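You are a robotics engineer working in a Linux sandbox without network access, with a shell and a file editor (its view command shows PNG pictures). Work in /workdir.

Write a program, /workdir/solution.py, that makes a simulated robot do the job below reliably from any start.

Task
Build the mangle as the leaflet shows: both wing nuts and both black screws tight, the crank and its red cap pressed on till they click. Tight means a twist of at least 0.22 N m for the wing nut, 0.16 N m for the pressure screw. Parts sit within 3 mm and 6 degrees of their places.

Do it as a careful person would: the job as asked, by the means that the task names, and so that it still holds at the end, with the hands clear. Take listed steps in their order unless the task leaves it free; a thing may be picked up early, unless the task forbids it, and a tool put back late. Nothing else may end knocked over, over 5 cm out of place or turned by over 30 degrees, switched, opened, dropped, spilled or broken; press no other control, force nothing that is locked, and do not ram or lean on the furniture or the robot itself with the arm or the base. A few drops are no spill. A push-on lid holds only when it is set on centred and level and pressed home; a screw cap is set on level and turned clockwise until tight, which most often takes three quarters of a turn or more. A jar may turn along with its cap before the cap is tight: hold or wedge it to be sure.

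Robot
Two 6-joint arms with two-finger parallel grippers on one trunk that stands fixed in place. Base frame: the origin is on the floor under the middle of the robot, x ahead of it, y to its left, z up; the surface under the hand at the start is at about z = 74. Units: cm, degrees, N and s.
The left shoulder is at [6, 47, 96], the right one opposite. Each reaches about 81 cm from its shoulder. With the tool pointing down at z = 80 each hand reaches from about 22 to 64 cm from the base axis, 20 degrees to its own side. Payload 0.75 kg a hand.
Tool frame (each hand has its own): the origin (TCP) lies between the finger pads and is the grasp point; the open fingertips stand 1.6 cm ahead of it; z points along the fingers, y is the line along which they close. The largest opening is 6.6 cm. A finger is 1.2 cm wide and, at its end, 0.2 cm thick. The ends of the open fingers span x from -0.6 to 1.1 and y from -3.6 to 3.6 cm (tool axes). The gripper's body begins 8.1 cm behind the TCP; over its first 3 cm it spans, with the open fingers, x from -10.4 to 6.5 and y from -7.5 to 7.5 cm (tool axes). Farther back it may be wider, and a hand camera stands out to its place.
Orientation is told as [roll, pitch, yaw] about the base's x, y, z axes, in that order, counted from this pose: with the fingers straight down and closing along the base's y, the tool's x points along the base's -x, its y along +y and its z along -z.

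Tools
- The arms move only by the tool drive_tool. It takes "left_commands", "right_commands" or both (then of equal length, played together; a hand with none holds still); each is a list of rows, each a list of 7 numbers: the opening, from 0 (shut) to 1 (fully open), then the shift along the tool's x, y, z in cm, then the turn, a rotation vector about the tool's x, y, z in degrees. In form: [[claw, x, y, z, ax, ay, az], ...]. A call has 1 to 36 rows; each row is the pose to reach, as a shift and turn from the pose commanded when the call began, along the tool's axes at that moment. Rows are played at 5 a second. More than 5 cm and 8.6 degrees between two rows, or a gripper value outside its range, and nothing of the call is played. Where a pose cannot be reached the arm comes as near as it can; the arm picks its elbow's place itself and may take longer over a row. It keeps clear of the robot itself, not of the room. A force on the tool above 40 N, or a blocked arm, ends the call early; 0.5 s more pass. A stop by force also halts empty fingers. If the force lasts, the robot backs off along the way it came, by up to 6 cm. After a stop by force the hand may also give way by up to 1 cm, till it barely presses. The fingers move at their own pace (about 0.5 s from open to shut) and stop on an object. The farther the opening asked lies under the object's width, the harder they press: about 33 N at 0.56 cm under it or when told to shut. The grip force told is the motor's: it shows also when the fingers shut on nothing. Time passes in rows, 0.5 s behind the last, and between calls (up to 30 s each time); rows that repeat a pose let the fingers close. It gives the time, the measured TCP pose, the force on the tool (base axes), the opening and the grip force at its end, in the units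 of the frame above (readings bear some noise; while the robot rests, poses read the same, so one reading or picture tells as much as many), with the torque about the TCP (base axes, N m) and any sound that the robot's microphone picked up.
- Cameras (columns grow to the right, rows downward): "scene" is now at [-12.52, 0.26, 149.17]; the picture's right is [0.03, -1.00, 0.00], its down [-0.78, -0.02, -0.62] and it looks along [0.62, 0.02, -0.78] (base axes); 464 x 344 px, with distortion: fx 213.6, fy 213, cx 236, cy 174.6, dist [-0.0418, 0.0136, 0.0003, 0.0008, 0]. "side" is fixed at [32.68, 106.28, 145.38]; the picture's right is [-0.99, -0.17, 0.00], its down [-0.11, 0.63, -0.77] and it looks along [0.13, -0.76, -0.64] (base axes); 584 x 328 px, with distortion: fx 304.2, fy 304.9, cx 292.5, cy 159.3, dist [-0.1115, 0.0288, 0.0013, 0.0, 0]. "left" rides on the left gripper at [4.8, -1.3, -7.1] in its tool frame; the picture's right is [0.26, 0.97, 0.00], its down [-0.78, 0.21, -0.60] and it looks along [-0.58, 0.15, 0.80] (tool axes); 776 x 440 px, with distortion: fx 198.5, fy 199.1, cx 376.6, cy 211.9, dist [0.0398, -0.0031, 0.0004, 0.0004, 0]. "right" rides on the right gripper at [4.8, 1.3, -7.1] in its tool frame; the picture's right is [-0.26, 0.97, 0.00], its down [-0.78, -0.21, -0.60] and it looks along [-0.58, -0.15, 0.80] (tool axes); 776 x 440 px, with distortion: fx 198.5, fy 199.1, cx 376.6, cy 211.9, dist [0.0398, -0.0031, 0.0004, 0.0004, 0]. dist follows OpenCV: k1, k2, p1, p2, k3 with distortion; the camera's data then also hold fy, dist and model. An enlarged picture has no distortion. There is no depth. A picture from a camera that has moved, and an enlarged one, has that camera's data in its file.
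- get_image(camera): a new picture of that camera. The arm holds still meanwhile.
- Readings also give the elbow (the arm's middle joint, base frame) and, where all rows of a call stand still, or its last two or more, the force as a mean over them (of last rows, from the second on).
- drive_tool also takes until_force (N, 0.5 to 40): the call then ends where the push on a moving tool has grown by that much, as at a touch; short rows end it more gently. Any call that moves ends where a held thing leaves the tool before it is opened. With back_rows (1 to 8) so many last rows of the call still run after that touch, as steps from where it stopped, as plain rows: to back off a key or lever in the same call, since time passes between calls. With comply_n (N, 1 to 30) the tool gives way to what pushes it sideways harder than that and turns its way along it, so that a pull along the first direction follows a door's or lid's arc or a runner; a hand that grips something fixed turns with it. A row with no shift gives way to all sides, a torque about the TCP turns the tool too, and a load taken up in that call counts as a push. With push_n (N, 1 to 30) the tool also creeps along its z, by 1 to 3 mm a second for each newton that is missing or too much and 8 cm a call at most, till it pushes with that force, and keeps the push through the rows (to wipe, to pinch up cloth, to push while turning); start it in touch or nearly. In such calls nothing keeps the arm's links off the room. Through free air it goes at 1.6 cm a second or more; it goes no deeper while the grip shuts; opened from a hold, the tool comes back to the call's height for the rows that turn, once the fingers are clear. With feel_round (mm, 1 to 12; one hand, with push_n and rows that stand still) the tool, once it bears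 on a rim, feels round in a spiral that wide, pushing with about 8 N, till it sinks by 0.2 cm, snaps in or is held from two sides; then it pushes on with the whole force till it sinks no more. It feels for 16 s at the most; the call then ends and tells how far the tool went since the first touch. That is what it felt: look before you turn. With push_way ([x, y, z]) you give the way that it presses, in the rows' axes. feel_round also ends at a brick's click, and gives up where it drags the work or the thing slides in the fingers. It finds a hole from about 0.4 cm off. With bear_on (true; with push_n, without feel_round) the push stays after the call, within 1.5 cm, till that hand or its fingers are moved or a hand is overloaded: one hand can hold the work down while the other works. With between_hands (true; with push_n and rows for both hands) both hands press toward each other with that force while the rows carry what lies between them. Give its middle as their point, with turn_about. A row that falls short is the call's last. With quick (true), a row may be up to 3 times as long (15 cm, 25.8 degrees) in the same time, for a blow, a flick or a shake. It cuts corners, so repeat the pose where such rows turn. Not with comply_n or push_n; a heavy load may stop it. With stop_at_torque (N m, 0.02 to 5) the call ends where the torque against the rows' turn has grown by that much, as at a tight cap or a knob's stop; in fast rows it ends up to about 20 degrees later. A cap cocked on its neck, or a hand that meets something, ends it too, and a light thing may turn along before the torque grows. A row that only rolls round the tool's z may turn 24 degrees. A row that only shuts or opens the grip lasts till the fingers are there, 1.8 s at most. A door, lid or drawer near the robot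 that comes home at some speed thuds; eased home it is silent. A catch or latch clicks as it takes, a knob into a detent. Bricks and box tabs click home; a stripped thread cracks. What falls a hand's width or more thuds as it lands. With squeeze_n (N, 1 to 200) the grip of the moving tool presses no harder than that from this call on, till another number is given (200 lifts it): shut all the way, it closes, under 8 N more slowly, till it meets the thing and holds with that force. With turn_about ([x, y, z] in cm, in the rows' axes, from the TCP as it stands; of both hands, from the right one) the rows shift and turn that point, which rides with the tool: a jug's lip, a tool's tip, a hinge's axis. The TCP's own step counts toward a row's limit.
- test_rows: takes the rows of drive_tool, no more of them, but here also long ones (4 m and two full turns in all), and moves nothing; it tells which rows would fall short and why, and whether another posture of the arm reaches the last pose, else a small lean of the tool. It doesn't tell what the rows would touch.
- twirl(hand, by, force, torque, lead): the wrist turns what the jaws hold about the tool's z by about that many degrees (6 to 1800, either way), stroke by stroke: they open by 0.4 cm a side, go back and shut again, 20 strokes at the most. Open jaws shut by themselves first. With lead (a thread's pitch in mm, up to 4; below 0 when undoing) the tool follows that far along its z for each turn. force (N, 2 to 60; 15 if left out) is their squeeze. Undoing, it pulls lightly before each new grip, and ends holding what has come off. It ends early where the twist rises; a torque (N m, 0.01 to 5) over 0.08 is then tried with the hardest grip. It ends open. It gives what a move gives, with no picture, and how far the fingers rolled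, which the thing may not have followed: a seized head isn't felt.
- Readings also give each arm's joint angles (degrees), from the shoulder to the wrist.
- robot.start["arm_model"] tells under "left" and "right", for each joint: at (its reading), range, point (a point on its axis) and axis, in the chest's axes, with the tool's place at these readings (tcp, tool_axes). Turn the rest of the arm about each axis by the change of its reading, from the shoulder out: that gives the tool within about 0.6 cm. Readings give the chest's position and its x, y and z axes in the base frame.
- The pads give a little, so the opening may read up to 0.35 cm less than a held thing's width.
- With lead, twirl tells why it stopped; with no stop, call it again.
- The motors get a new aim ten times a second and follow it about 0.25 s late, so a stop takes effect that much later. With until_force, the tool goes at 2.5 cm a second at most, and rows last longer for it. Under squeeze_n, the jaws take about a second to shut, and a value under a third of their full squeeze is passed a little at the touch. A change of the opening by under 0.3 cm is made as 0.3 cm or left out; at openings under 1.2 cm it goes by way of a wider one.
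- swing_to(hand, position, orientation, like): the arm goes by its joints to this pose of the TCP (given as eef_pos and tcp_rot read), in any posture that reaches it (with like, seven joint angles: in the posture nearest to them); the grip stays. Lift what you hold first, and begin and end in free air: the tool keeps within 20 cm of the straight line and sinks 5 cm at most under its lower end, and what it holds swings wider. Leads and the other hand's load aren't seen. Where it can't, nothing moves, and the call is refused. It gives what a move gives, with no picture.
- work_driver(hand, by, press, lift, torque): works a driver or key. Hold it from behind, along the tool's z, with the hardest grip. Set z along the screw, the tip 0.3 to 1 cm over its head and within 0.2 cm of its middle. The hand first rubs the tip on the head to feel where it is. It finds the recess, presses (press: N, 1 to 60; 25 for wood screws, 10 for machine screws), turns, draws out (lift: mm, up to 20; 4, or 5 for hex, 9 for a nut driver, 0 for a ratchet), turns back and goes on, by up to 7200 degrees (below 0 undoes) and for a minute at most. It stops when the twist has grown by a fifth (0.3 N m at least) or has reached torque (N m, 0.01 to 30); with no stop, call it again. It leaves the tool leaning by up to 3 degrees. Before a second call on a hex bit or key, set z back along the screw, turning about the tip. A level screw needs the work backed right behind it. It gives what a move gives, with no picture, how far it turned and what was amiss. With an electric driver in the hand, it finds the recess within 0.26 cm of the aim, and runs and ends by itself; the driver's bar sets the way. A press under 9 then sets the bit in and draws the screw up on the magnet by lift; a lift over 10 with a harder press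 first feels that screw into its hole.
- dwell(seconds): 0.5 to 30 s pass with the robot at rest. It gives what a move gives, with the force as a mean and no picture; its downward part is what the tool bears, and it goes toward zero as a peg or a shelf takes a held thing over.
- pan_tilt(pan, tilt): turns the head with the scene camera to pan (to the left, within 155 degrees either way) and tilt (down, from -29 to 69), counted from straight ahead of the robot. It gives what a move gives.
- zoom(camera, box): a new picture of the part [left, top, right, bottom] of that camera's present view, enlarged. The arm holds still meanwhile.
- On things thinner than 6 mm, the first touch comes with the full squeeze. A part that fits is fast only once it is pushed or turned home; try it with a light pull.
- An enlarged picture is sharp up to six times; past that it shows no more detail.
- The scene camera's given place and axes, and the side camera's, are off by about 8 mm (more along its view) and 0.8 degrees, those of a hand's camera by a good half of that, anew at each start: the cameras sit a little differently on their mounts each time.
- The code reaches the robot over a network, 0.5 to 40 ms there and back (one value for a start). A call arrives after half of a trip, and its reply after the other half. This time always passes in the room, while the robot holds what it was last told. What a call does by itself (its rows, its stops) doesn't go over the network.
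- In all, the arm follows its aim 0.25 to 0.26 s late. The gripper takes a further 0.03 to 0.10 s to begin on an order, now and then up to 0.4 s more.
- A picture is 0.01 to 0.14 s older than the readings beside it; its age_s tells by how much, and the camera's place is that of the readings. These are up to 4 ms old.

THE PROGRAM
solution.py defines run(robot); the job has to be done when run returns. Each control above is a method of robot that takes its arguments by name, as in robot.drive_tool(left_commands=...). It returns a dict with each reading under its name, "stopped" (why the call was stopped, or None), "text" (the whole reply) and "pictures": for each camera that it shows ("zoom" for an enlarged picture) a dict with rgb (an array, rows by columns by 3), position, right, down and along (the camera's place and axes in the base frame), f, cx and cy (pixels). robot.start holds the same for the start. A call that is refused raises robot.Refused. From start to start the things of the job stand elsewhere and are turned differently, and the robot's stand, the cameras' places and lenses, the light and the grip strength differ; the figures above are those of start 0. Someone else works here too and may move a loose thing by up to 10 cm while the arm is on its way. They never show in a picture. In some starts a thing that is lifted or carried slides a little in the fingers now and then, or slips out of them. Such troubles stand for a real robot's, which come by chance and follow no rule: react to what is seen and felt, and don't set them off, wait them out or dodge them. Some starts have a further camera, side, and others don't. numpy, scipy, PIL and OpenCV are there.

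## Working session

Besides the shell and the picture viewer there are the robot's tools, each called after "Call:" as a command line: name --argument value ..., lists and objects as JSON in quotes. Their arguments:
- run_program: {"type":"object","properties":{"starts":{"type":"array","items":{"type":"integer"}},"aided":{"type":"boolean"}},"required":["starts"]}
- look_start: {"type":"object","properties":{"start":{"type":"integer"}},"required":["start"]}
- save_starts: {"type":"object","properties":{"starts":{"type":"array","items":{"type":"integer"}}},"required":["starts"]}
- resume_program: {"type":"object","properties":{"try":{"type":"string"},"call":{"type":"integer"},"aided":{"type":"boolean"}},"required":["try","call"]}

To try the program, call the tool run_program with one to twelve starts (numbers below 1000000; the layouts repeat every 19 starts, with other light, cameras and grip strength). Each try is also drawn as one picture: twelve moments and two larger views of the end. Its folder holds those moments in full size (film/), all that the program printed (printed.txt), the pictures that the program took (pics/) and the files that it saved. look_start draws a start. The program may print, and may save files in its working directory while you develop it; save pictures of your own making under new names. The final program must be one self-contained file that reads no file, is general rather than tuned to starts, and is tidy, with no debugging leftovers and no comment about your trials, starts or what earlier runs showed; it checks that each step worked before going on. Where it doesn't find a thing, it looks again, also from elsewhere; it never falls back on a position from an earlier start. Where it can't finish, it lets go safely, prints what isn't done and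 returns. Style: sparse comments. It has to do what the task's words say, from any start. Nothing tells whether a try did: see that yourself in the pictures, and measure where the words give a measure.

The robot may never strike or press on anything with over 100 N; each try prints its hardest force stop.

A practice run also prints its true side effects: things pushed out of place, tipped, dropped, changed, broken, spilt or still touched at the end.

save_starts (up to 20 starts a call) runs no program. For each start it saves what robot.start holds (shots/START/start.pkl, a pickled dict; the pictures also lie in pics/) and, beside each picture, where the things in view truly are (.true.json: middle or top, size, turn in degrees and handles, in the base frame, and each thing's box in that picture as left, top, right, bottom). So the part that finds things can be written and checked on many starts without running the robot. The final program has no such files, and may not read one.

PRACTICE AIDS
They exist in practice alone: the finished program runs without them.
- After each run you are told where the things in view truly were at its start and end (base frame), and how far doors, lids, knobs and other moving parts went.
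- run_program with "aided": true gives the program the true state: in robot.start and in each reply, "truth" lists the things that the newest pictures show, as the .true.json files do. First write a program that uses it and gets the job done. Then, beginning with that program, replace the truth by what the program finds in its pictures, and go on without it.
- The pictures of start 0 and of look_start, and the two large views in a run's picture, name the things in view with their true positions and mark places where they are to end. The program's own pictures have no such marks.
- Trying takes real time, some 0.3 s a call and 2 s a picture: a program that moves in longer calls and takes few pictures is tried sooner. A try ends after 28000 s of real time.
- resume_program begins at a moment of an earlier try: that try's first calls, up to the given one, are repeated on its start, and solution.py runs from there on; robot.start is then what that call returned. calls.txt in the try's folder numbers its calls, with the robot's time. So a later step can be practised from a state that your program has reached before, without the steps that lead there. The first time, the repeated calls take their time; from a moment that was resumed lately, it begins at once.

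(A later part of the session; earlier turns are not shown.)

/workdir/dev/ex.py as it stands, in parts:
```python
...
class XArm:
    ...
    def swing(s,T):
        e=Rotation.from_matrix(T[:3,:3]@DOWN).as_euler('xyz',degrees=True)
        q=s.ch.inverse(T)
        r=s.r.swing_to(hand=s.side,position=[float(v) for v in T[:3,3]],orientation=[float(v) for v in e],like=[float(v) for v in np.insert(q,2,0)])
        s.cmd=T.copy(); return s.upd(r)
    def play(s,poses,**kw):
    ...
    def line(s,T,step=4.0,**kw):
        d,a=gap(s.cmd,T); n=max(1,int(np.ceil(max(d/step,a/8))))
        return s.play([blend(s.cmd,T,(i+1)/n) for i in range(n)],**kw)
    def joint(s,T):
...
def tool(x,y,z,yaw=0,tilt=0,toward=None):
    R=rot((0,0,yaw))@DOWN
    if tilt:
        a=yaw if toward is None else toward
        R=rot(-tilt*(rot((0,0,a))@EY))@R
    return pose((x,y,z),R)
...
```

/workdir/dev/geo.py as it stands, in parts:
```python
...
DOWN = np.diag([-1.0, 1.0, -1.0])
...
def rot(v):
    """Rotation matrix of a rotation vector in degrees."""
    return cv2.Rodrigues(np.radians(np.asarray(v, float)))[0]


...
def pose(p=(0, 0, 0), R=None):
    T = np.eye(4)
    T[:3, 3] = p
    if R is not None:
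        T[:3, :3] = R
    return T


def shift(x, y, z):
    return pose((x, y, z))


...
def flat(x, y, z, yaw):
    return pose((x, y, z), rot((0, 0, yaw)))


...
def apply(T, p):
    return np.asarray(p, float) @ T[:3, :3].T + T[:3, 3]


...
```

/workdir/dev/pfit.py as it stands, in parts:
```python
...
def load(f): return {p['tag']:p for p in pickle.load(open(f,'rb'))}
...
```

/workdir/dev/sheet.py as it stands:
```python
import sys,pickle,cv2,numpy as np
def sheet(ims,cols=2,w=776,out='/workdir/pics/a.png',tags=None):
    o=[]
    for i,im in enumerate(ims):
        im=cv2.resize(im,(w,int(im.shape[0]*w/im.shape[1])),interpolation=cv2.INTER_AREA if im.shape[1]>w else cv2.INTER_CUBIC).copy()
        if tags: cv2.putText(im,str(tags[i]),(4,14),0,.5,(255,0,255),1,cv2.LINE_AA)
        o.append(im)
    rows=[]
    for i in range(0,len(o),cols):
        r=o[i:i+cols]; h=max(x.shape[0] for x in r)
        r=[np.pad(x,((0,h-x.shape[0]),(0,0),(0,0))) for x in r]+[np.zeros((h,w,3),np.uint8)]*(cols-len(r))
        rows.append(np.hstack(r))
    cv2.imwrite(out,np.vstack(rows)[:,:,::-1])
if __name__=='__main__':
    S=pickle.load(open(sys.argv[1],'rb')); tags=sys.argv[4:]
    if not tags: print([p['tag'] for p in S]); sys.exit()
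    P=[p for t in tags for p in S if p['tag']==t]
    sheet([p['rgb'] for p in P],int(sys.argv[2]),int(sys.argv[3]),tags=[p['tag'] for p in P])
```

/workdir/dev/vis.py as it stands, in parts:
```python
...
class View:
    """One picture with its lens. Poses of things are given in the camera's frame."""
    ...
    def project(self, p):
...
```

```bash
cd /workdir && cat dev/shapes.py dev/ex.py dev/pfit.py solution.py
```

```text
from vis import *

# ---------------------------------------------------------------- the hand and the parts (cm)

TIP = 1.6
PAD_X = 0.3


def finger_shapes():
    wedge = np.array([(0.874, 0, TIP), (-0.146, 0, TIP), (1.746, 0.427, -3), (-1.744, 0.427, -3),
                      (0.874, 0.065, TIP), (-0.146, 0.065, TIP), (1.773, 2.129, -3), (-1.744, 2.129, -3)])
    root = np.array([(x, y, z) for x, z in ((1.75, -3), (-1.75, -3), (1.9, -4), (1.9, -9), (-1.9, -9), (-2.3, -5.3))
                     for y in (0.5, 2.13 if z == -3 else 2.6)])
    hump = np.array([(1.92 + 0.9 * math.cos(a), y, -5.15 + 0.9 * math.sin(a)) for a in np.arange(10) * np.pi / 5
                     for y in (0.6, 2.6)])
    return [[s * (1, k, 1) for s in (wedge, root, hump)] for k in (1, -1)]


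FINGERS = [Shape([], plain=s) for s in finger_shapes()]


def fingers(T, opening):
    return [(f, T @ shift(0, k * opening / 2, 0)) for f, k in zip(FINGERS, (1, -1))]


def find_mount(view, told, opening):
    """The tool's true pose in the hand camera's frame, from the outline of the fingertips."""
    solids = [s[0] + (0, k * opening / 2, 0) for s, k in zip(finger_shapes(), (1, -1))]
    tips = Shape(solids, step=0.12, only=lambda p: p[:, 2] > -2.6)
    prior = spread(0.4, 0.4, 0.5, 0.3, 0.3, 0.3)
    fits = [refine(view, tips, T, prior, reaches=(20, 10, 5, 3), anchor=told)
            for _, T in slide(view, tips, told, 0.11 * view.f[0], keep=3)]
    return max(fits, key=lambda f: f.score)


WALL_X, STUD_Y, POST_TOP, STUD_TOP = 10.5, 3.1, 16.2, 19.6
BRACKET_TOP, BRACKET_PIN_Y = 6.8, 6.8


def frame_shape():
    half = [slab(9.8, 11.2, [(0.81, 4.2), (4.6, 4.2), (4.6, 12.2), (1.5, 12.2), (0.81, 11.42)]),
            box(9.8, 11.2, 1.5, 4.6, 12.2, POST_TOP - 0.05),
            slab(9.8, 11.2, [(4.6, 4.2), (8.6, 6.22), (8.6, BRACKET_TOP), (4.6, BRACKET_TOP)]),
            lathe([(BRACKET_TOP, 0.3), (8.2, 0.3), (8.35, 0.16)], WALL_X, BRACKET_PIN_Y, 12)]
    wall = mirrored(half, 1) + [slab(9.8, 11.2, [(-6.38, 1.2), (6.38, 1.2), (4.6, 4.2), (-4.6, 4.2)]),
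                                box(8.63, 8.93, -5.17, 5.17, 1.2, 1.78)]
    solids = mirrored(wall, 0) + mirrored([box(-8.93, 8.93, 5.17, 5.47, 1.2, 1.78)], 1)
    solids.append(np.vstack([box(-12.2, 12.2, -7.5, 7.5, 0.15, 1.05), box(-12.05, 12.05, -7.35, 7.35, 0, 1.2)]))
    for k in (1, -1):
        solids.append(lathe([(POST_TOP - 0.05, 0.38), (19.35, 0.38), (19.5, 0.24)], k * WALL_X, k * STUD_Y, 12))
        solids.append(lathe([(POST_TOP - 0.05, 0.37), (17.12, 0.37), (17.27, 0.23)], k * WALL_X, -k * STUD_Y, 12))
    return Shape(solids, step=0.25, only=lambda p: p[:, 2] > 0.5)
# exploration helpers (not part of the solution)
import pickle
from geo import *
np.set_printoptions(precision=2,suppress=True,linewidth=200)
class XArm:
    def __init__(s,robot,side,start=None):
        s.r=robot; s.side=side; s.ch=Chain(start or robot.start,side); s.upd(robot.start); s.cmd=s.T.copy(); s.grip=1.0
    def upd(s,r):
        s.last=r; s.T=read_pose(r,s.side); s.q=np.array(r[s.side+'_joint angles'])[[0,1,3,4,5,6]]; s.F=np.array(r[s.side+'_ft_force'])
        return r
    def swing(s,T):
        e=Rotation.from_matrix(T[:3,:3]@DOWN).as_euler('xyz',degrees=True)
        q=s.ch.inverse(T)
        r=s.r.swing_to(hand=s.side,position=[float(v) for v in T[:3,3]],orientation=[float(v) for v in e],like=[float(v) for v in np.insert(q,2,0)])
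        s.cmd=T.copy(); return s.upd(r)
    def play(s,poses,**kw):
        for i in range(0,len(poses),36):
            ch=poses[i:i+36]; rows=[]
            for P in ch:
                D=inv(s.cmd)@P
                rows.append([float(v) for v in [s.grip,*D[:3,3],*rotvec(D)]])
            r=s.upd(s.r.drive_tool(**{s.side+'_commands':rows},**kw)); s.cmd=ch[-1].copy()
            if r['stopped']: print('STOP',r['stopped']); s.cmd=s.T.copy(); break
        return r
    def line(s,T,step=4.0,**kw):
        d,a=gap(s.cmd,T); n=max(1,int(np.ceil(max(d/step,a/8))))
        return s.play([blend(s.cmd,T,(i+1)/n) for i in range(n)],**kw)
    def joint(s,T):
        q0=s.ch.inverse(s.cmd); q1=s.ch.inverse(T)
        if q1 is None: print('unreachable',T[:3,3]); return None
        n=1
        while True:
            P=[s.ch.forward(q0+(q1-q0)*i/n) for i in range(n+1)]
            if all(gap(a,b)[0]<4.5 and gap(a,b)[1]<8 for a,b in zip(P,P[1:])): break
            n+=1
        return s.play(P[1:])
def tool(x,y,z,yaw=0,tilt=0,toward=None):
    R=rot((0,0,yaw))@DOWN
    if tilt:
        a=yaw if toward is None else toward
        R=rot(-tilt*(rot((0,0,a))@EY))@R
    return pose((x,y,z),R)
class Shots:
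    def __init__(s,robot): s.r=robot; s.all=[]
    def take(s,cam,tag,box=None,arm=None):
        r=s.r.get_image(camera=cam) if box is None else s.r.zoom(camera=cam,box=[int(v) for v in box])
        p=dict(r['pictures'][cam if box is None else 'zoom']); p['tag']=tag; p['cam']=cam
        if arm is not None: p['T']=arm.T.copy(); p['q']=arm.q.copy(); p['cmd']=arm.cmd.copy(); p['open']=arm.last[arm.side+'_opening']
        p['truth']=r.get('truth')
        s.all.append(p); return p
    def around(s,cam,tag,point,half,arm=None,base=None):
        p=base or s.take(cam,tag+'_full',arm=arm)
        v=np.array(point)-p['position']; x,y,z=v@p['right'],v@p['down'],v@p['along']
        u,w=p['cx']+p['f']*x/z,p['cy']+p['f']*y/z; h=p['f']*half/z
        H,W=p['rgb'].shape[:2]
        return s.take(cam,tag,[max(0,u-h),max(0,w-h),min(W,u+h),min(H,w+h)],arm)
    def save(s,name='shots.pkl'): pickle.dump(s.all,open(name,'wb'))
def mosaic(S,cam,tag,point,half,arm=None,zoom=5.0):
    p=S.take(cam,tag+'_full',arm=arm)
    v=np.array(point)-p['position']; x,y,z=v@p['right'],v@p['down'],v@p['along']
    u,w=p['cx']+p['f']*x/z,p['cy']+p['f']*y/z; h=p['f']*half/z; H,W=p['rgb'].shape[:2]
    x0,y0,x1,y1=max(0,u-h),max(0,w-h),min(W,u+h),min(H,w+h)
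    tw,th=W/zoom,H/zoom; f=p['f']*zoom
    nx,ny=int(np.ceil((x1-x0)/tw/.9)),int(np.ceil((y1-y0)/th/.9))
    ow,oh=int((x1-x0)*zoom),int((y1-y0)*zoom); cx,cy=(p['cx']-x0)*zoom,(p['cy']-y0)*zoom
    acc=np.zeros((oh,ow,3),np.float32); ws=np.zeros((oh,ow),np.float32)+1e-6
    for a in (np.linspace(x0,x1-tw,nx) if nx>1 else [np.clip(u-tw/2,0,W-tw)]):
        for b in (np.linspace(y0,y1-th,ny) if ny>1 else [np.clip(w-th/2,0,H-th)]):
            q=S.r.zoom(camera=cam,box=[int(max(a,0)),int(max(b,0)),int(a+tw),int(b+th)])['pictures']['zoom']; s=f/q['f']
            M=np.array([[s,0,cx-.5-(q['cx']-.5)*s],[0,s,cy-.5-(q['cy']-.5)*s]])
            hh,ww=q['rgb'].shape[:2]; m=np.minimum.outer(np.minimum(np.arange(hh),np.arange(hh)[::-1]),np.minimum(np.arange(ww),np.arange(ww)[::-1])).astype(np.float32)
            m=cv2.warpAffine(np.maximum(m-2,0),M,(ow,oh)); acc+=cv2.warpAffine(q['rgb'],M,(ow,oh),flags=cv2.INTER_CUBIC)*m[...,None]; ws+=m
    o={k:v for k,v in p.items() if k not in('dist','fy')}; o.update(rgb=(acc/ws[...,None]).astype(np.uint8),f=f,cx=cx,cy=cy,tag=tag); S.all.append(o); return o
def aim(side,cam,target,up=0):
    # tool pose that puts the camera at cam with target a little above the picture's middle
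    d=unit(np.array(target,float)-cam); az=math.degrees(math.atan2(d[1],d[0])); el=math.degrees(math.asin(-d[2]))
    T=tool(0,0,0,az,(90-el)-up); T[:3,3]=np.array(cam)-T[:3,:3]@np.array([4.8,-1.3 if side=='left' else 1.3,-7.1]); return T
def hop(A,T,z=103):
    if A.ch.inverse(T) is None: print('cannot',T[:3,3]); return False
    for zz in (z,z-4,z-8):
        if A.cmd[2,3]>=zz: break
        U=pose(np.r_[A.cmd[:2,3],zz],A.cmd[:3,:3])
        if A.ch.inverse(U) is not None: A.line(U); break
    for zz in (z,z-4,z-8,T[2,3]):
        U=pose(np.r_[T[:2,3],max(zz,T[2,3])],T[:3,:3])
        if A.ch.inverse(U) is not None: A.joint(U); break
    A.joint(T); A.play([T]); return True
# multi-view fitting of model dimensions (development only)
import pickle,sys; sys.path.insert(0,'/workdir/dev')
from shapes import *
from sheet import sheet
np.set_printoptions(precision=2,suppress=True,linewidth=200)
def load(f): return {p['tag']:p for p in pickle.load(open(f,'rb'))}
def draw(view,items,crop=True,scale=1.0,pad=20):
    im=cv2.resize(view.rgb,None,fx=scale,fy=scale,interpolation=cv2.INTER_CUBIC); allp=[]
    for k,(shape,T,others) in enumerate(items):
        i,uv,n,rim=view.outline(shape,T,others); allp.append(uv)
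        for p,r in zip((uv+.5)*scale-.5,rim): cv2.circle(im,(int(p[0]*16),int(p[1]*16)),12,(255,0,255) if r else (255,255,0),-1,cv2.LINE_AA,4)
    if crop and len(allp[0]):
        a=allp[0]*scale; c=(a.min(0)+a.max(0))/2; h=(a.max(0)-a.min(0))/2+pad
        if crop=='sq': h[:]=h.max()
        im=im[max(0,int(c[1]-h[1])):int(c[1]+h[1]),max(0,int(c[0]-h[0])):int(c[0]+h[0])]
    return im
def verts(b):
    return np.vstack(list(b[0])+list(b[1]))
def pfit(build,P,views,Ts,others=None,step=.2,fixed=(),reaches=(8,5,3,3),prior=(3,3,3,8,8,8),psig=.5):
    P=dict(P); keys=[k for k in P if k not in fixed]; Ts=[T.copy() for T in Ts]; A=[T.copy() for T in Ts]; K=len(keys); P0=dict(P)
    others=others or [()]*len(views)
    for reach in reaches:
        b=build(**P); sh=Shape(b[0],b[1],step); V0=verts(b)
        dV=np.array([(verts(build(**{**P,k:P[k]+.01}))-V0)/.01 for k in keys])
        a,bb,t=sh.links; dP=(1-t)*dV[:,a]+t*dV[:,bb]
        data=[]
        for v,T,o in zip(views,Ts,others):
            i,uv,n,rim=v.outline(sh,T,o,3000); data.append((i,uv,n,*peaks(v.profiles(uv,n,reach+2))))
        x=np.zeros(K)
        for sigma in np.geomspace(reach/2,max(.8,reach/5),6):
            N=K+6*len(views); H=np.zeros((N,N)); g=np.zeros(N); sc=[]
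            H[:K,:K]+=np.eye(K)/psig**2; g[:K]-=np.array([P[k]-P0[k] for k in keys]+x)/psig**2
            for m,(v,(i,uv,n,off,wt)) in enumerate(zip(views,data)):
                pts=sh.points[i]+np.tensordot(x,dP[:,i],1)
                now=((v.project(apply(Ts[m],pts))-uv)*n).sum(1); tg,firm=pull(off,wt,now,sigma)
                Jp=pixel_rates(v,Ts[m],pts,n); J=np.c_[(dP[:,i]*Jp[None,:,:3]).sum(2).T,Jp]
                idx=np.r_[np.arange(K),K+6*m+np.arange(6)]
                H[np.ix_(idx,idx)]+=J.T@(J*firm[:,None]); g[idx]+=J.T@(firm*(tg-now))
                pr=spread(*prior); H[np.ix_(idx[K:],idx[K:])]+=pr; g[idx[K:]]-=pr@untwist(inv(A[m])@Ts[m]); sc.append(firm.mean())
            d=np.linalg.solve(H,g); x+=d[:K]
            for m in range(len(views)): Ts[m]=Ts[m]@twist(d[K+6*m:][:6])
        for k,dx in zip(keys,x): P[k]+=dx
    sd=np.sqrt(np.diag(np.linalg.inv(H))[:K])
    print(', '.join(f'{k}={P[k]:.2f}'+('?' if s>.03 else '') for k,s in zip(keys,sd)),' firm',np.array(sc))
    b=build(**P)
    return P,Ts,Shape(b[0],b[1],step)
def frame_b(bx=12.2,by=7,bz=1.2,xo=11.1,xi=9.9,py=4.6,su=1.5,sl=.8,zt=16.5,zc1=12.7,zc0=12,zs=4.5,zb=7,zb2=6.3,yb=8.6,rx=9,ry=5.5,rz=1.8,rt=.3,ys=3.1,zp=17.5,yp=6.8,zq=8.6,yf=6.5,rs=.38,rp=.36,rq=.3,zz=19.6,ch=.2,cp=.15,cq=.15,ct=.15,cb=.15):
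    wx=(xo+xi)/2
    half=[slab(xi,xo,[(sl,zs),(py,zs),(py,zc1),(su,zc1),(sl,zc0)]),np.vstack([box(xi,xo,su,py,zc1,zt-ct),box(xi+ct,xo-ct,su+ct,py-ct,zt-ct,zt)[1::2]]),slab(xi,xo,[(py,zs),(yb,zb2),(yb,zb),(py,zb)]),
          lathe([(zb,rq),(zq-cq,rq),(zq,rq-.14)],wx,yp,12)]
    wall=mirrored(half,1)+[slab(xi,xo,[(-yf,bz),(yf,bz),(py,zs),(-py,zs)]),box(rx-rt,rx,-ry+rt,ry-rt,bz,rz)]
    s=mirrored(wall,0)+mirrored([box(-rx,rx,ry-rt,ry,bz,rz)],1)+[np.vstack([box(-bx,bx,-by,by,cb,bz-cb),box(cb-bx,bx-cb,cb-by,by-cb,0,bz)])]
    for k in (1,-1): s+=[lathe([(zt,rs),(zz-ch,rs),(zz,rs-.16)],k*wx,k*ys,12),lathe([(zt,rp),(zp-cp,rp),(zp,rp-.14)],k*wx,-k*ys,12)]
    return s,[]
def defaults(f):
    import inspect
    return {k:float(v.default) for k,v in inspect.signature(f).parameters.items()}
def mounts(S):
    out={}
    for side in ('left','right'):
        p=[p for p in S.values() if p['cam']==side and 'dist' in p and p['open']>6][0]; v=View(p)
        out[side]=find_mount(v,inv(v.told)@p['T'],p['open']).T
    return out
def occl(p,M): return fingers(M[p['cam']],p['open']) if p['cam'] in M else []
def locate(v,sh,T0,o=(),rad=.12,sig=(2,2,2,4,4,4),reaches=(24,12,6)):
    return max([refine(v,sh,T,spread(*sig),o,reaches=reaches) for sc,T in slide(v,sh,T0,v.f[0]*rad,o,keep=4)],key=lambda f:f.score)
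import sys; sys.path.insert(0,'/workdir/dev')
from ex import *
def run(robot):
    L=XArm(robot,'left'); R=XArm(robot,'right')
    R.swing(tool(25,-45,105,0))
    T=tool(42,22,101,10); L.swing(T); q0=L.ch.inverse(T)
    def go(qs): L.play([L.ch.forward(q) for q in qs]); return L.ch.inverse(L.T,L.q)-q0
    e=np.eye(6)
    print('zero',np.array([go([q0]) for i in range(8)]).std(0))
    for st in (.03,.1,.3):
        Q=np.array([go([q0+e[1]*st*i]) for i in range(1,11)]); print('sh',st,Q.std(0),np.diff(Q[:,1]));
        go([q0-e[1]*2]); go([q0])
    for st in (.03,.1):
        Q=np.array([go([q0+(e[0]+e[2]+e[4]+e[3])*(1.2+st*i)]) for i in range(1,13)]); print('all',st); print(np.diff(Q,axis=0).T[[0,2,3,4]])
        go([q0])
    F=flat(47.1,16.1,74,-86); yaw=4
    P=lambda x,y,z: pose(apply(F,(x,y,z)),rot((0,0,yaw))@DOWN)
    L.joint(P(0,-2.5,26)); L.line(P(0,-2.5,6)); print(L.T[:3,3]-L.cmd[:3,3],L.F)
    c=L.cmd.copy()
    r=L.line(P(0,-2.5,0),step=.4,until_force=4); print(r['text'][:420]); print(L.T[:3,3],L.F)
    for i in range(2): L.play([L.cmd]); print(L.T[:3,3],L.F)
    for i in range(4): L.line(shift(0,0,.2)@L.cmd); print('up',L.T[:3,3],L.F)
    L.line(shift(0,0,-.6)@L.cmd)
    for i in range(11):
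        r=L.line(shift(-.9,-.06,0)@L.cmd,step=.45); print('pull',L.T[:3,3],L.F)
    L.line(shift(1.5,0,0)@L.cmd); L.line(shift(0,0,24)@L.cmd)
```

View /workdir/pics/l1.png

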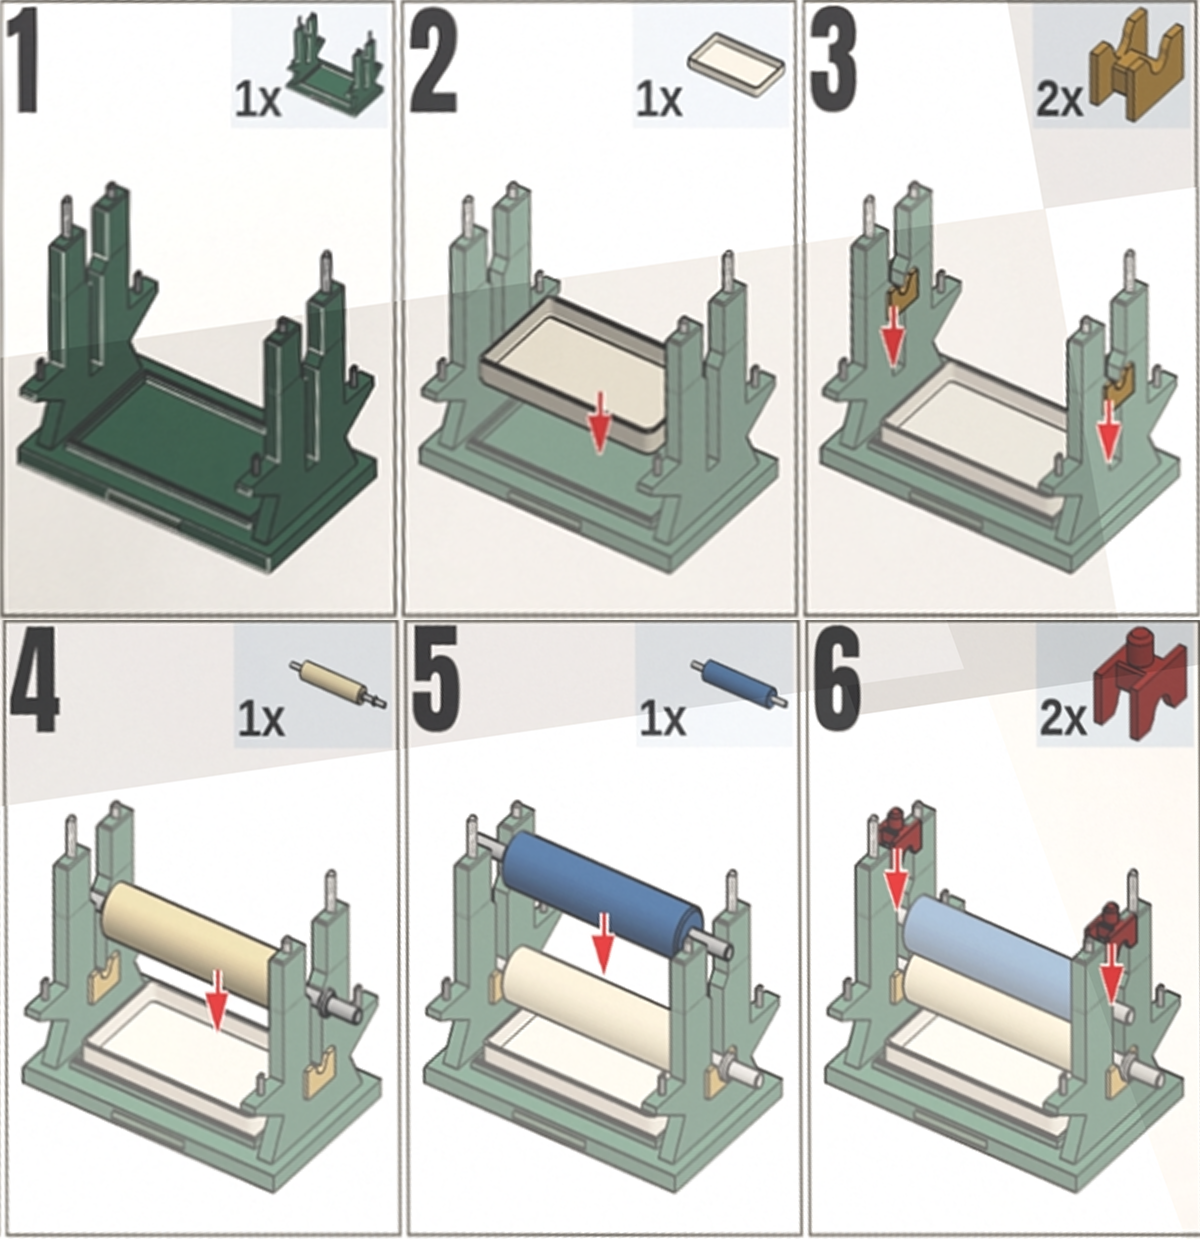

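View /workdir/start0/pics/000_scene.png

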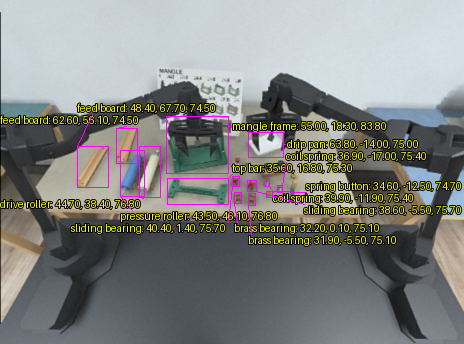

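```bash
cd /workdir && ls shots/0 shots/0/pics runs/011_start3 && python3 -c "
import json,glob
for n in range(19):
    d={}
    for f in glob.glob(f'shots/{n}/pics/*.true.json'):
        j=json.load(open(f))
        if n==0 and 'scene' in f: print(json.dumps(j)[:2500])
"; cat dev/sheet.py
```

```text
runs/011_start3:
calls.txt
film
film.png
pics
printed.txt
solution.py

shots/0:
pics
start.pkl

shots/0/pics:
000_left.json
000_left.png
000_left.true.json
000_right.json
000_right.png
000_right.true.json
000_scene.json
000_scene.png
000_scene.true.json
000_side.json
000_side.png
000_side.true.json
{"time_s": 0.0, "things": [{"name": "mangle frame", "centre": [55.0, 18.3, 83.8], "size": [24.4, 17.2, 19.6], "yaw": -76.0, "tilt": 0, "foot_top_z": [74.0, 93.6], "box": [166, 116, 228, 173]}, {"name": "drip pan", "centre": [63.8, -14.0, 75.0], "size": [17.0, 10.0, 2.0], "yaw": -63.0, "tilt": 0, "foot_top_z": [74.0, 76.0], "box": [248, 132, 283, 157]}, {"name": "drive roller", "centre": [44.7, 38.4, 76.8], "size": [4.0, 4.0, 27.7], "yaw": -92.0, "tilt": 90, "foot_top_z": [74.6, 78.9], "box": [139, 146, 160, 197]}, {"name": "pressure roller", "centre": [43.5, 46.1, 76.8], "size": [4.0, 4.0, 24.8], "yaw": -92.0, "tilt": 90, "foot_top_z": [74.6, 78.9], "box": [120, 150, 144, 196]}, {"name": "top bar", "centre": [35.6, 16.8, 75.3], "size": [23.6, 9.2, 2.6], "yaw": -96.0, "tilt": 0, "foot_top_z": [74.0, 76.6], "box": [167, 178, 228, 204]}, {"name": "brass bearing", "centre": [32.2, 0.1, 75.1], "size": [2.4, 3.8, 2.2], "yaw": -85.0, "tilt": 0, "foot_top_z": [74.0, 76.2], "box": [234, 192, 241, 203]}, {"name": "sliding bearing", "centre": [40.4, 1.4, 75.7], "size": [2.4, 3.8, 3.4], "yaw": -98.0, "tilt": 0, "foot_top_z": [74.0, 77.4], "box": [232, 176, 239, 186]}, {"name": "coil spring",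 "centre": [39.9, -11.9, 75.4], "size": [2.0, 1.9, 2.8], "yaw": -96.0, "tilt": 0, "foot_top_z": [74.0, 76.8], "box": [264, 179, 269, 186]}, {"name": "spring button", "centre": [34.6, -12.5, 74.7], "size": [2.2, 2.2, 1.5], "yaw": -92.0, "tilt": 0, "foot_top_z": [74.0, 75.5], "box": [266, 191, 272, 197]}, {"name": "feed board", "centre": [62.6, 56.1, 74.5], "size": [23.6, 5.8, 1.0], "yaw": 6.0, "tilt": 0, "foot_top_z": [74.0, 75.0], "box": [116, 128, 137, 163]}, {"name": "brass bearing", "centre": [31.9, -5.5, 75.1], "size": [2.4, 3.8, 2.2], "yaw": -104.0, "tilt": 0, "foot_top_z": [74.0, 76.2], "box": [248, 193, 255, 205]}, {"name": "sliding bearing", "centre": [38.6, -5.5, 75.7], "size": [2.4, 3.8, 3.4], "yaw": -114.0, "tilt": 0, "foot_top_z": [74.0, 77.4], "box": [247, 180, 256, 191]}, {"name": "coil spring", "centre": [36.9, -17.0, 75.4], "size": [2.0, 1.9, 2.8], "yaw": -90.0, "tilt": 0, "foot_top_z": [74.0, 76.8], "box": [277, 185, 282, 192]}, {"name": "spring button", "centre": [44.0, -24.0, 74.7], "size": [2.2, 2.2, 1.5], "yaw": -64.0, "tilt": 0, "foot_top_z": [74.0, 75.5]}, {"name": "feed board", "centre": [48.4, 67.7, 74.5], "size": [23.6, 5.8, 1.0], "yaw": -2.0, "tilt": 0, "foot_top_z": [74.0, 75.0], "box": [77, 146, 108, 187]}, {"name": "wing nut", "centre": [46.4, -0.5, 75
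import sys,pickle,cv2,numpy as np
def sheet(ims,cols=2,w=776,out='/workdir/pics/a.png',tags=None):
    o=[]
    for i,im in enumerate(ims):
        im=cv2.resize(im,(w,int(im.shape[0]*w/im.shape[1])),interpolation=cv2.INTER_AREA if im.shape[1]>w else cv2.INTER_CUBIC).copy()
        if tags: cv2.putText(im,str(tags[i]),(4,14),0,.5,(255,0,255),1,cv2.LINE_AA)
        o.append(im)
    rows=[]
    for i in range(0,len(o),cols):
        r=o[i:i+cols]; h=max(x.shape[0] for x in r)
        r=[np.pad(x,((0,h-x.shape[0]),(0,0),(0,0))) for x in r]+[np.zeros((h,w,3),np.uint8)]*(cols-len(r))
        rows.append(np.hstack(r))
    cv2.imwrite(out,np.vstack(rows)[:,:,::-1])
if __name__=='__main__':
    S=pickle.load(open(sys.argv[1],'rb')); tags=sys.argv[4:]
    if not tags: print([p['tag'] for p in S]); sys.exit()
    P=[p for t in tags for p in S if p['tag']==t]
    sheet([p['rgb'] for p in P],int(sys.argv[2]),int(sys.argv[3]),tags=[p['tag'] for p in P])
```

View /workdir/pics/l2.png

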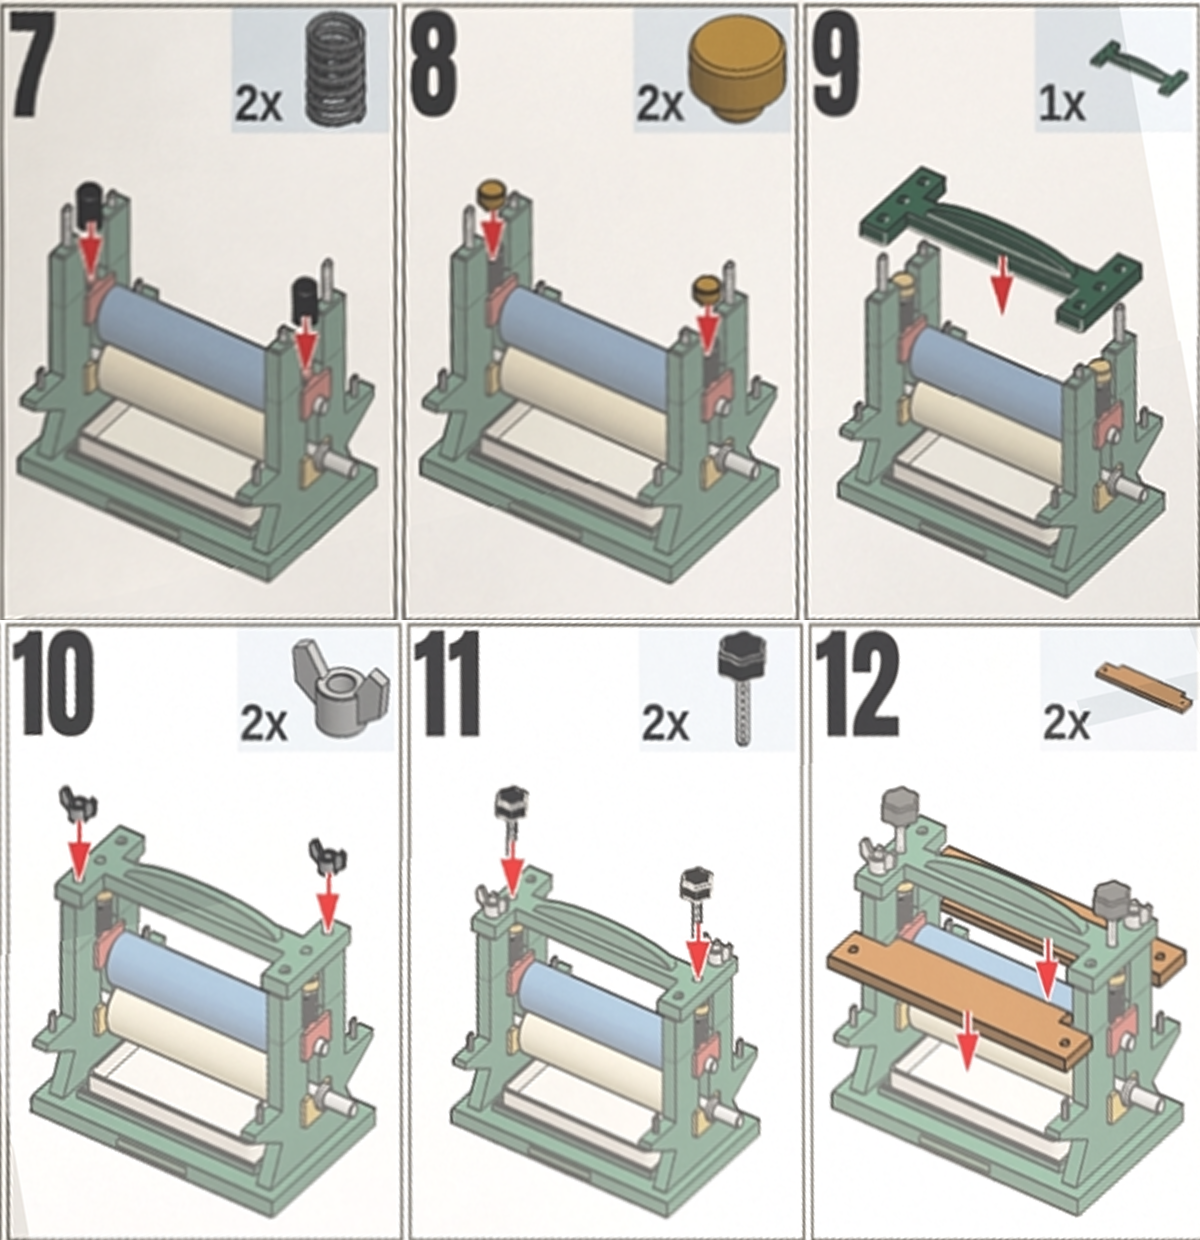

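View /workdir/pics/l3.png

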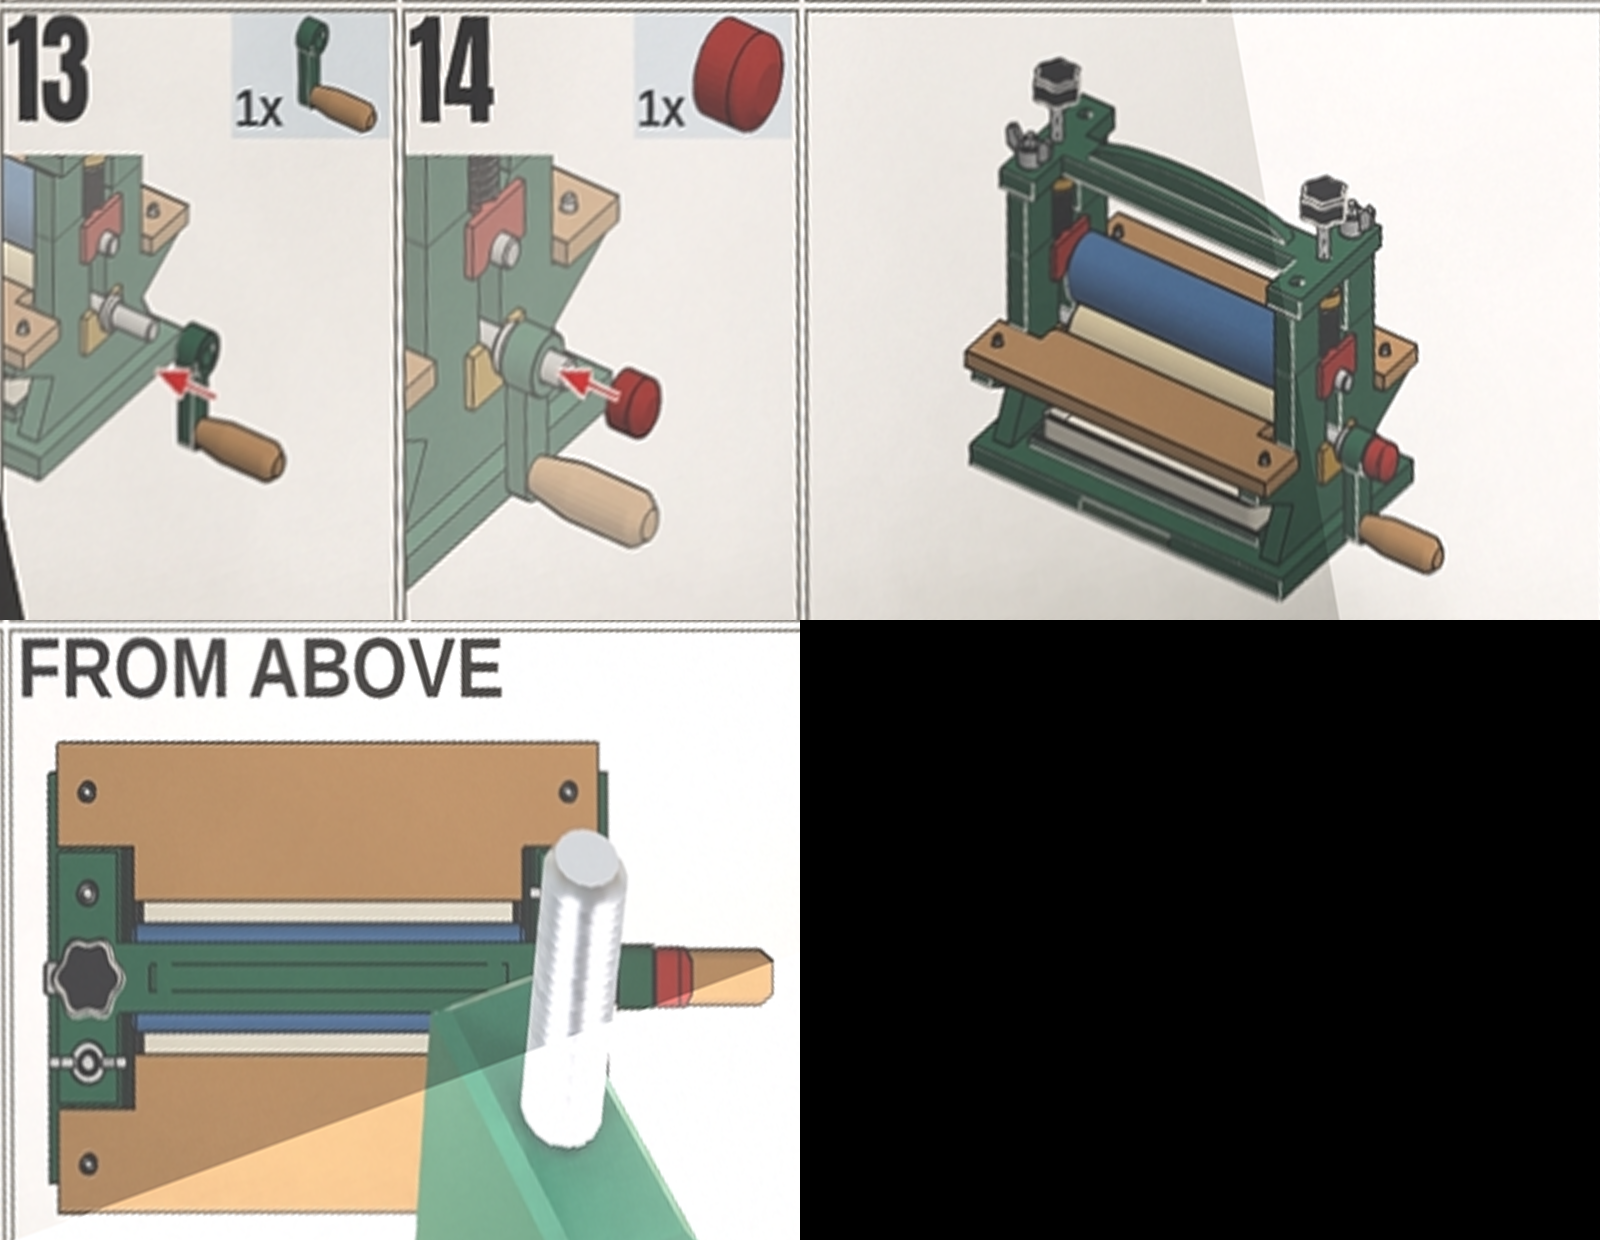

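```bash
cd /workdir && cat > dev/truth.py <<'EOF'
import json,glob
def truth(n):
    d={}
    for f in sorted(glob.glob(f'/workdir/shots/{n}/pics/*.true.json')):
        for t in json.load(open(f))['things']:
            d[(t['name'],tuple(t['centre']))]=t
    return list(d.values())
if __name__=='__main__':
    import sys; sys.path.insert(0,'/workdir/dev')
    from geo import *
    for n in range(19):
        T=truth(n); f=[t for t in T if t['name']=='mangle frame'][0]
        F=flat(*f['centre'][:2],74,f['yaw'])
        s=f"{n:2d} F({f['centre'][0]:.0f},{f['centre'][1]:.0f},{f['yaw']:.0f}) "
        for k in (-1,1):
            p=apply(F,(10.5*k,0,0))[:2]
            s+=f"| {'LR'[k>0]}wall dL={np.linalg.norm(p-(6,47)):.0f} dR={np.linalg.norm(p-(6,-47)):.0f} "
        for t in T:
            if t['name'] in('drip pan','top bar') or 'screw' in t['name'] or 'crank' in t['name'] or 'cap' in t['name'] or 'nut' in t['name']:
                p=np.array(t['centre'][:2]); s+=f" {t['name'].split()[-1]}({p[0]:.0f},{p[1]:.0f}):{np.linalg.norm(p-(6,47)):.0f}/{np.linalg.norm(p-(6,-47)):.0f}"
        print(s)
EOF
python3 dev/truth.py
```

```text
 0 F(55,18,-76) | Lwall dL=50 dR=89 | Rwall dL=65 dR=75  pan(64,-14):84/67 bar(36,17):42/70 nut(46,-0):62/62
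 1 F(51,21,-93) | Lwall dL=48 dR=91 | Rwall dL=58 dR=73  pan(66,-12):84/69 bar(34,17):41/70 nut(47,1):62/64
 2 F(54,20,-95) | Lwall dL=52 dR=91 | Rwall dL=61 dR=73  pan(58,-17):83/60 bar(35,22):38/75 nut(49,2):62/65
 3 F(47,16,-86) | Lwall dL=45 dR=84 | Rwall dL=59 dR=67  pan(54,-18):81/56 bar(29,19):36/69 nut(40,1):58/59
 4 F(54,22,-94) | Lwall dL=51 dR=93 | Rwall dL=60 dR=75  pan(64,-15):85/67 bar(37,20):41/74 nut(49,0):64/64
 5 F(57,8,-93) | Lwall dL=59 dR=83 | Rwall dL=71 dR=67  pan(61,-27):92/58 bar(33,11):45/64 nut(37,-4):60/53
 6 F(57,20,-103) | Lwall dL=56 dR=93 | Rwall dL=61 dR=74  pan(64,-14):85/66 bar(37,19):42/73 nut(47,2):60/64
 7 F(56,11,-84) | Lwall dL=55 dR=84 | Rwall dL=69 dR=70  pan(60,-26):91/59 bar(37,10):48/65 nut(41,-11):68/50
 8 F(52,25,-101) | Lwall dL=50 dR=95 | Rwall dL=55 dR=76  pan(60,-7):77/67 bar(31,25):33/76 nut(43,8):54/66
 9 F(58,31,-84) | Lwall dL=51 dR=102 | Rwall dL=59 dR=86  pan(63,-3):76/72 bar(39,30):37/84 nut(52,10):59/73
10 F(53,18,-82) | Lwall dL=49 dR=88 | Rwall dL=62 dR=73  pan(57,-15):80/60 bar(36,17):42/71 nut(47,0):62/62
11 F(46,33,-88) | Lwall dL=40 dR=99 | Rwall dL=47 dR=81  pan(55,1):68/69 bar(29,35):26/85 nut(41,16):47/72
12 F(56,9,-101) | Lwall dL=59 dR=84 | Rwall dL=69 dR=66  pan(67,-20):90/67 bar(37,7):50/62 nut(45,-10):69/54
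13 F(55,22,-95) | Lwall dL=52 dR=94 | Rwall dL=60 dR=76  pan(64,-11):82/68 bar(34,19):39/71 nut(60,5):68/75
14 F(53,32,-89) | Lwall dL=47 dR=101 | Rwall dL=54 dR=83  pan(60,-4):74/69 bar(33,34):30/85 nut(46,11):54/71
15 F(56,30,-97) | Lwall dL=52 dR=102 | Rwall dL=56 dR=83  pan(57,-8):75/65 bar(35,32):33/84 nut(56,7):64/74
16 F(58,21,-101) | Lwall dL=56 dR=95 | Rwall dL=62 dR=76  pan(62,-10):80/67 bar(34,20):39/73 nut(48,2):62/64
17 F(48,35,-90) | Lwall dL=42 dR=101 | Rwall dL=47 dR=83  pan(65,4):73/78 bar(30,33):28/84 nut(43,17):47/74
18 F(54,20,-102) | Lwall dL=52 dR=92 | Rwall dL=59 dR=73  pan(61,-17):84/62 bar(33,17):41/69 nut(47,1):62/63
```

```bash
cd /workdir && cat > solution.py <<'EOF'
import sys; sys.path.insert(0,'/workdir/dev')
from ex import *
def run(robot):
    L=XArm(robot,'left'); R=XArm(robot,'right')
    R.swing(tool(25,-45,105,0))
    T=tool(42,22,103,10); L.swing(T)
    F=flat(47.1,16.1,74,-86); yaw=4
    P=lambda x,y,z,a=0: pose(apply(F,(x,y,z)),rot((0,0,yaw+a))@DOWN)
    L.joint(P(-10.5,3.1,27)); L.line(P(-10.5,3.1,12.5),step=2); print(L.T[:3,3]-L.cmd[:3,3],L.F)
    L.grip=0; L.play([L.cmd]*3); print('grip',L.last['left_opening'],L.F)
    for i in range(14):
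        r=L.line(shift(-.7,-.05,0)@L.cmd,step=.35); print('pull',L.T[:3,3],L.F,r['stopped'])
        if r['stopped']: break
    robot.get_image(camera='scene')
    L.line(pose(L.T[:3,3],L.cmd[:3,:3])); L.grip=1; L.play([L.cmd]*3); L.line(shift(0,0,14)@L.cmd)
EOF
```

```text
(no output)
```

Call:
run_program --starts '[3]'

```text
start 3: the program ran to its end; ended at 27 s after 23 calls; force stops 0; side effects: none; picture: runs/012_start3/film.png
truly, at the start (base frame, cm): mangle frame middle [47.1, 16.1, 83.8], turned -86.0 degrees; drip pan middle [54.2, -18.2, 75.0], turned -91.0 degrees; drive roller middle [45.2, 35.1, 76.8], turned -90.0 degrees; pressure roller middle [43.8, 42.7, 76.8], turned -90.0 degrees; top bar middle [28.8, 18.6, 75.3], turned -90.0 degrees; brass bearing middle [28.5, -1.1, 75.1], turned -116.0 degrees; sliding bearing middle [35.3, -3.8, 75.7], turned -97.0 degrees; coil spring middle [33.9, -17.3, 75.4], turned -64.0 degrees; spring button middle [24.4, -17.7, 74.7], turned -75.0 degrees; feed board middle [48.0, 51.3, 74.5], turned -2.0 degrees; brass bearing middle [28.2, -7.7, 75.1], turned -85.0 degrees; sliding bearing middle [35.5, -9.5, 75.7], turned -72.0 degrees; coil spring middle [29.4, -16.3, 75.4], turned -67.0 degrees; spring button middle [30.3, -26.8, 74.7], turned -63.0 degrees; feed board middle [52.5, 64.6, 74.5], turned -18.0 degrees; wing nut middle [40.1, 0.6, 75.0], turned -9.0 degrees
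truly, at the end (base frame, cm): mangle frame middle [43.6, 17.4, 83.8], turned -76.0 degrees; drip pan middle [54.2, -18.2, 75.0], turned -91.0 degrees; drive roller middle [45.2, 35.1, 76.8], turned -90.0 degrees; pressure roller middle [43.8, 42.7, 76.8], turned -90.0 degrees; top bar middle [28.8, 18.6, 75.3], turned -90.0 degrees; brass bearing middle [28.5, -1.1, 75.1], turned -116.0 degrees; sliding bearing middle [35.3, -3.8, 75.7], turned -97.0 degrees; coil spring middle [33.9, -17.3, 75.4], turned -64.0 degrees; spring button middle [24.4, -17.7, 74.7], turned -75.0 degrees; feed board middle [48.0, 51.3, 74.5], turned -2.0 degrees; brass bearing middle [28.2, -7.7, 75.1], turned -85.0 degrees; sliding bearing middle [35.5, -9.5, 75.7], turned -72.0 degrees; coil spring middle [29.4, -16.3, 75.4], turned -67.0 degrees; spring button middle [30.3, -26.8, 74.7], turned -63.0 degrees; feed board middle [52.5, 64.6, 74.5], turned -18.0 degrees; wing nut middle [40.1, 0.6, 75.0], turned -9.0 degrees
[-0.03  0.21 -0.24] [0.9 0.1 1.2]
grip 1.41 [ 0.7 -1.2  2.4]
pull [49.26 26.53 86.14] [10.5 -4.4  3.7] None
pull [49.21 26.54 86.18] [19.5 -8.4  0.7] None
pull [48.8  26.71 86.18] [19.3 -8.4  0.7] None
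pull [48.29 26.87 86.19] [19.2 -7.1 -1. ] None
pull [47.61 27.07 86.15] [19.5 -6.8  0.4] None
pull [47.02 27.24 86.16] [19.2 -6.6  0.3] None
pull [46.37 27.35 86.13] [20.  -4.8  1.3] None
pull [45.93 27.44 86.19] [24.6 -7.7  0. ] None
pull [45.39 27.58 86.21] [26.1 -9.2 -0.5] None
pull [44.87 27.65 86.29] [26.4 -9.6 -0.1] None
pull [44.27 27.72 86.41] [26.7 -7.7 -0.2] None
pull [43.69 27.74 86.5 ] [25.6 -6.7  0.8] None
pull [43.18 27.73 86.58] [25.6 -5.5  1. ] None
pull [42.58 27.71 86.7 ] [26.4 -7.2  3.8] None
```

```bash
cd /workdir
cat > dev/t9.py <<'EOF'
import sys; sys.path.insert(0,'/workdir/dev')
from pfit import *
ims=[]
for n in range(19):
    s=pickle.load(open(f'/workdir/shots/{n}/start.pkl','rb')); v=View(s['pictures']['scene'])
    ys,xs=np.meshgrid(np.arange(105,-75,-.45),np.arange(90,15,-.45))
    P=np.c_[xs.ravel(),ys.ravel(),np.full(xs.size,74.)]
    uv=v.project(apply(inv(v.told),P)).reshape(*xs.shape,2).astype(np.float32)
    ims.append(cv2.remap(v.rgb,uv,None,cv2.INTER_CUBIC))
sheet(ims,4,400,tags=list(range(19)))
EOF
python3 dev/t9.py
```

```text
(no output)
```

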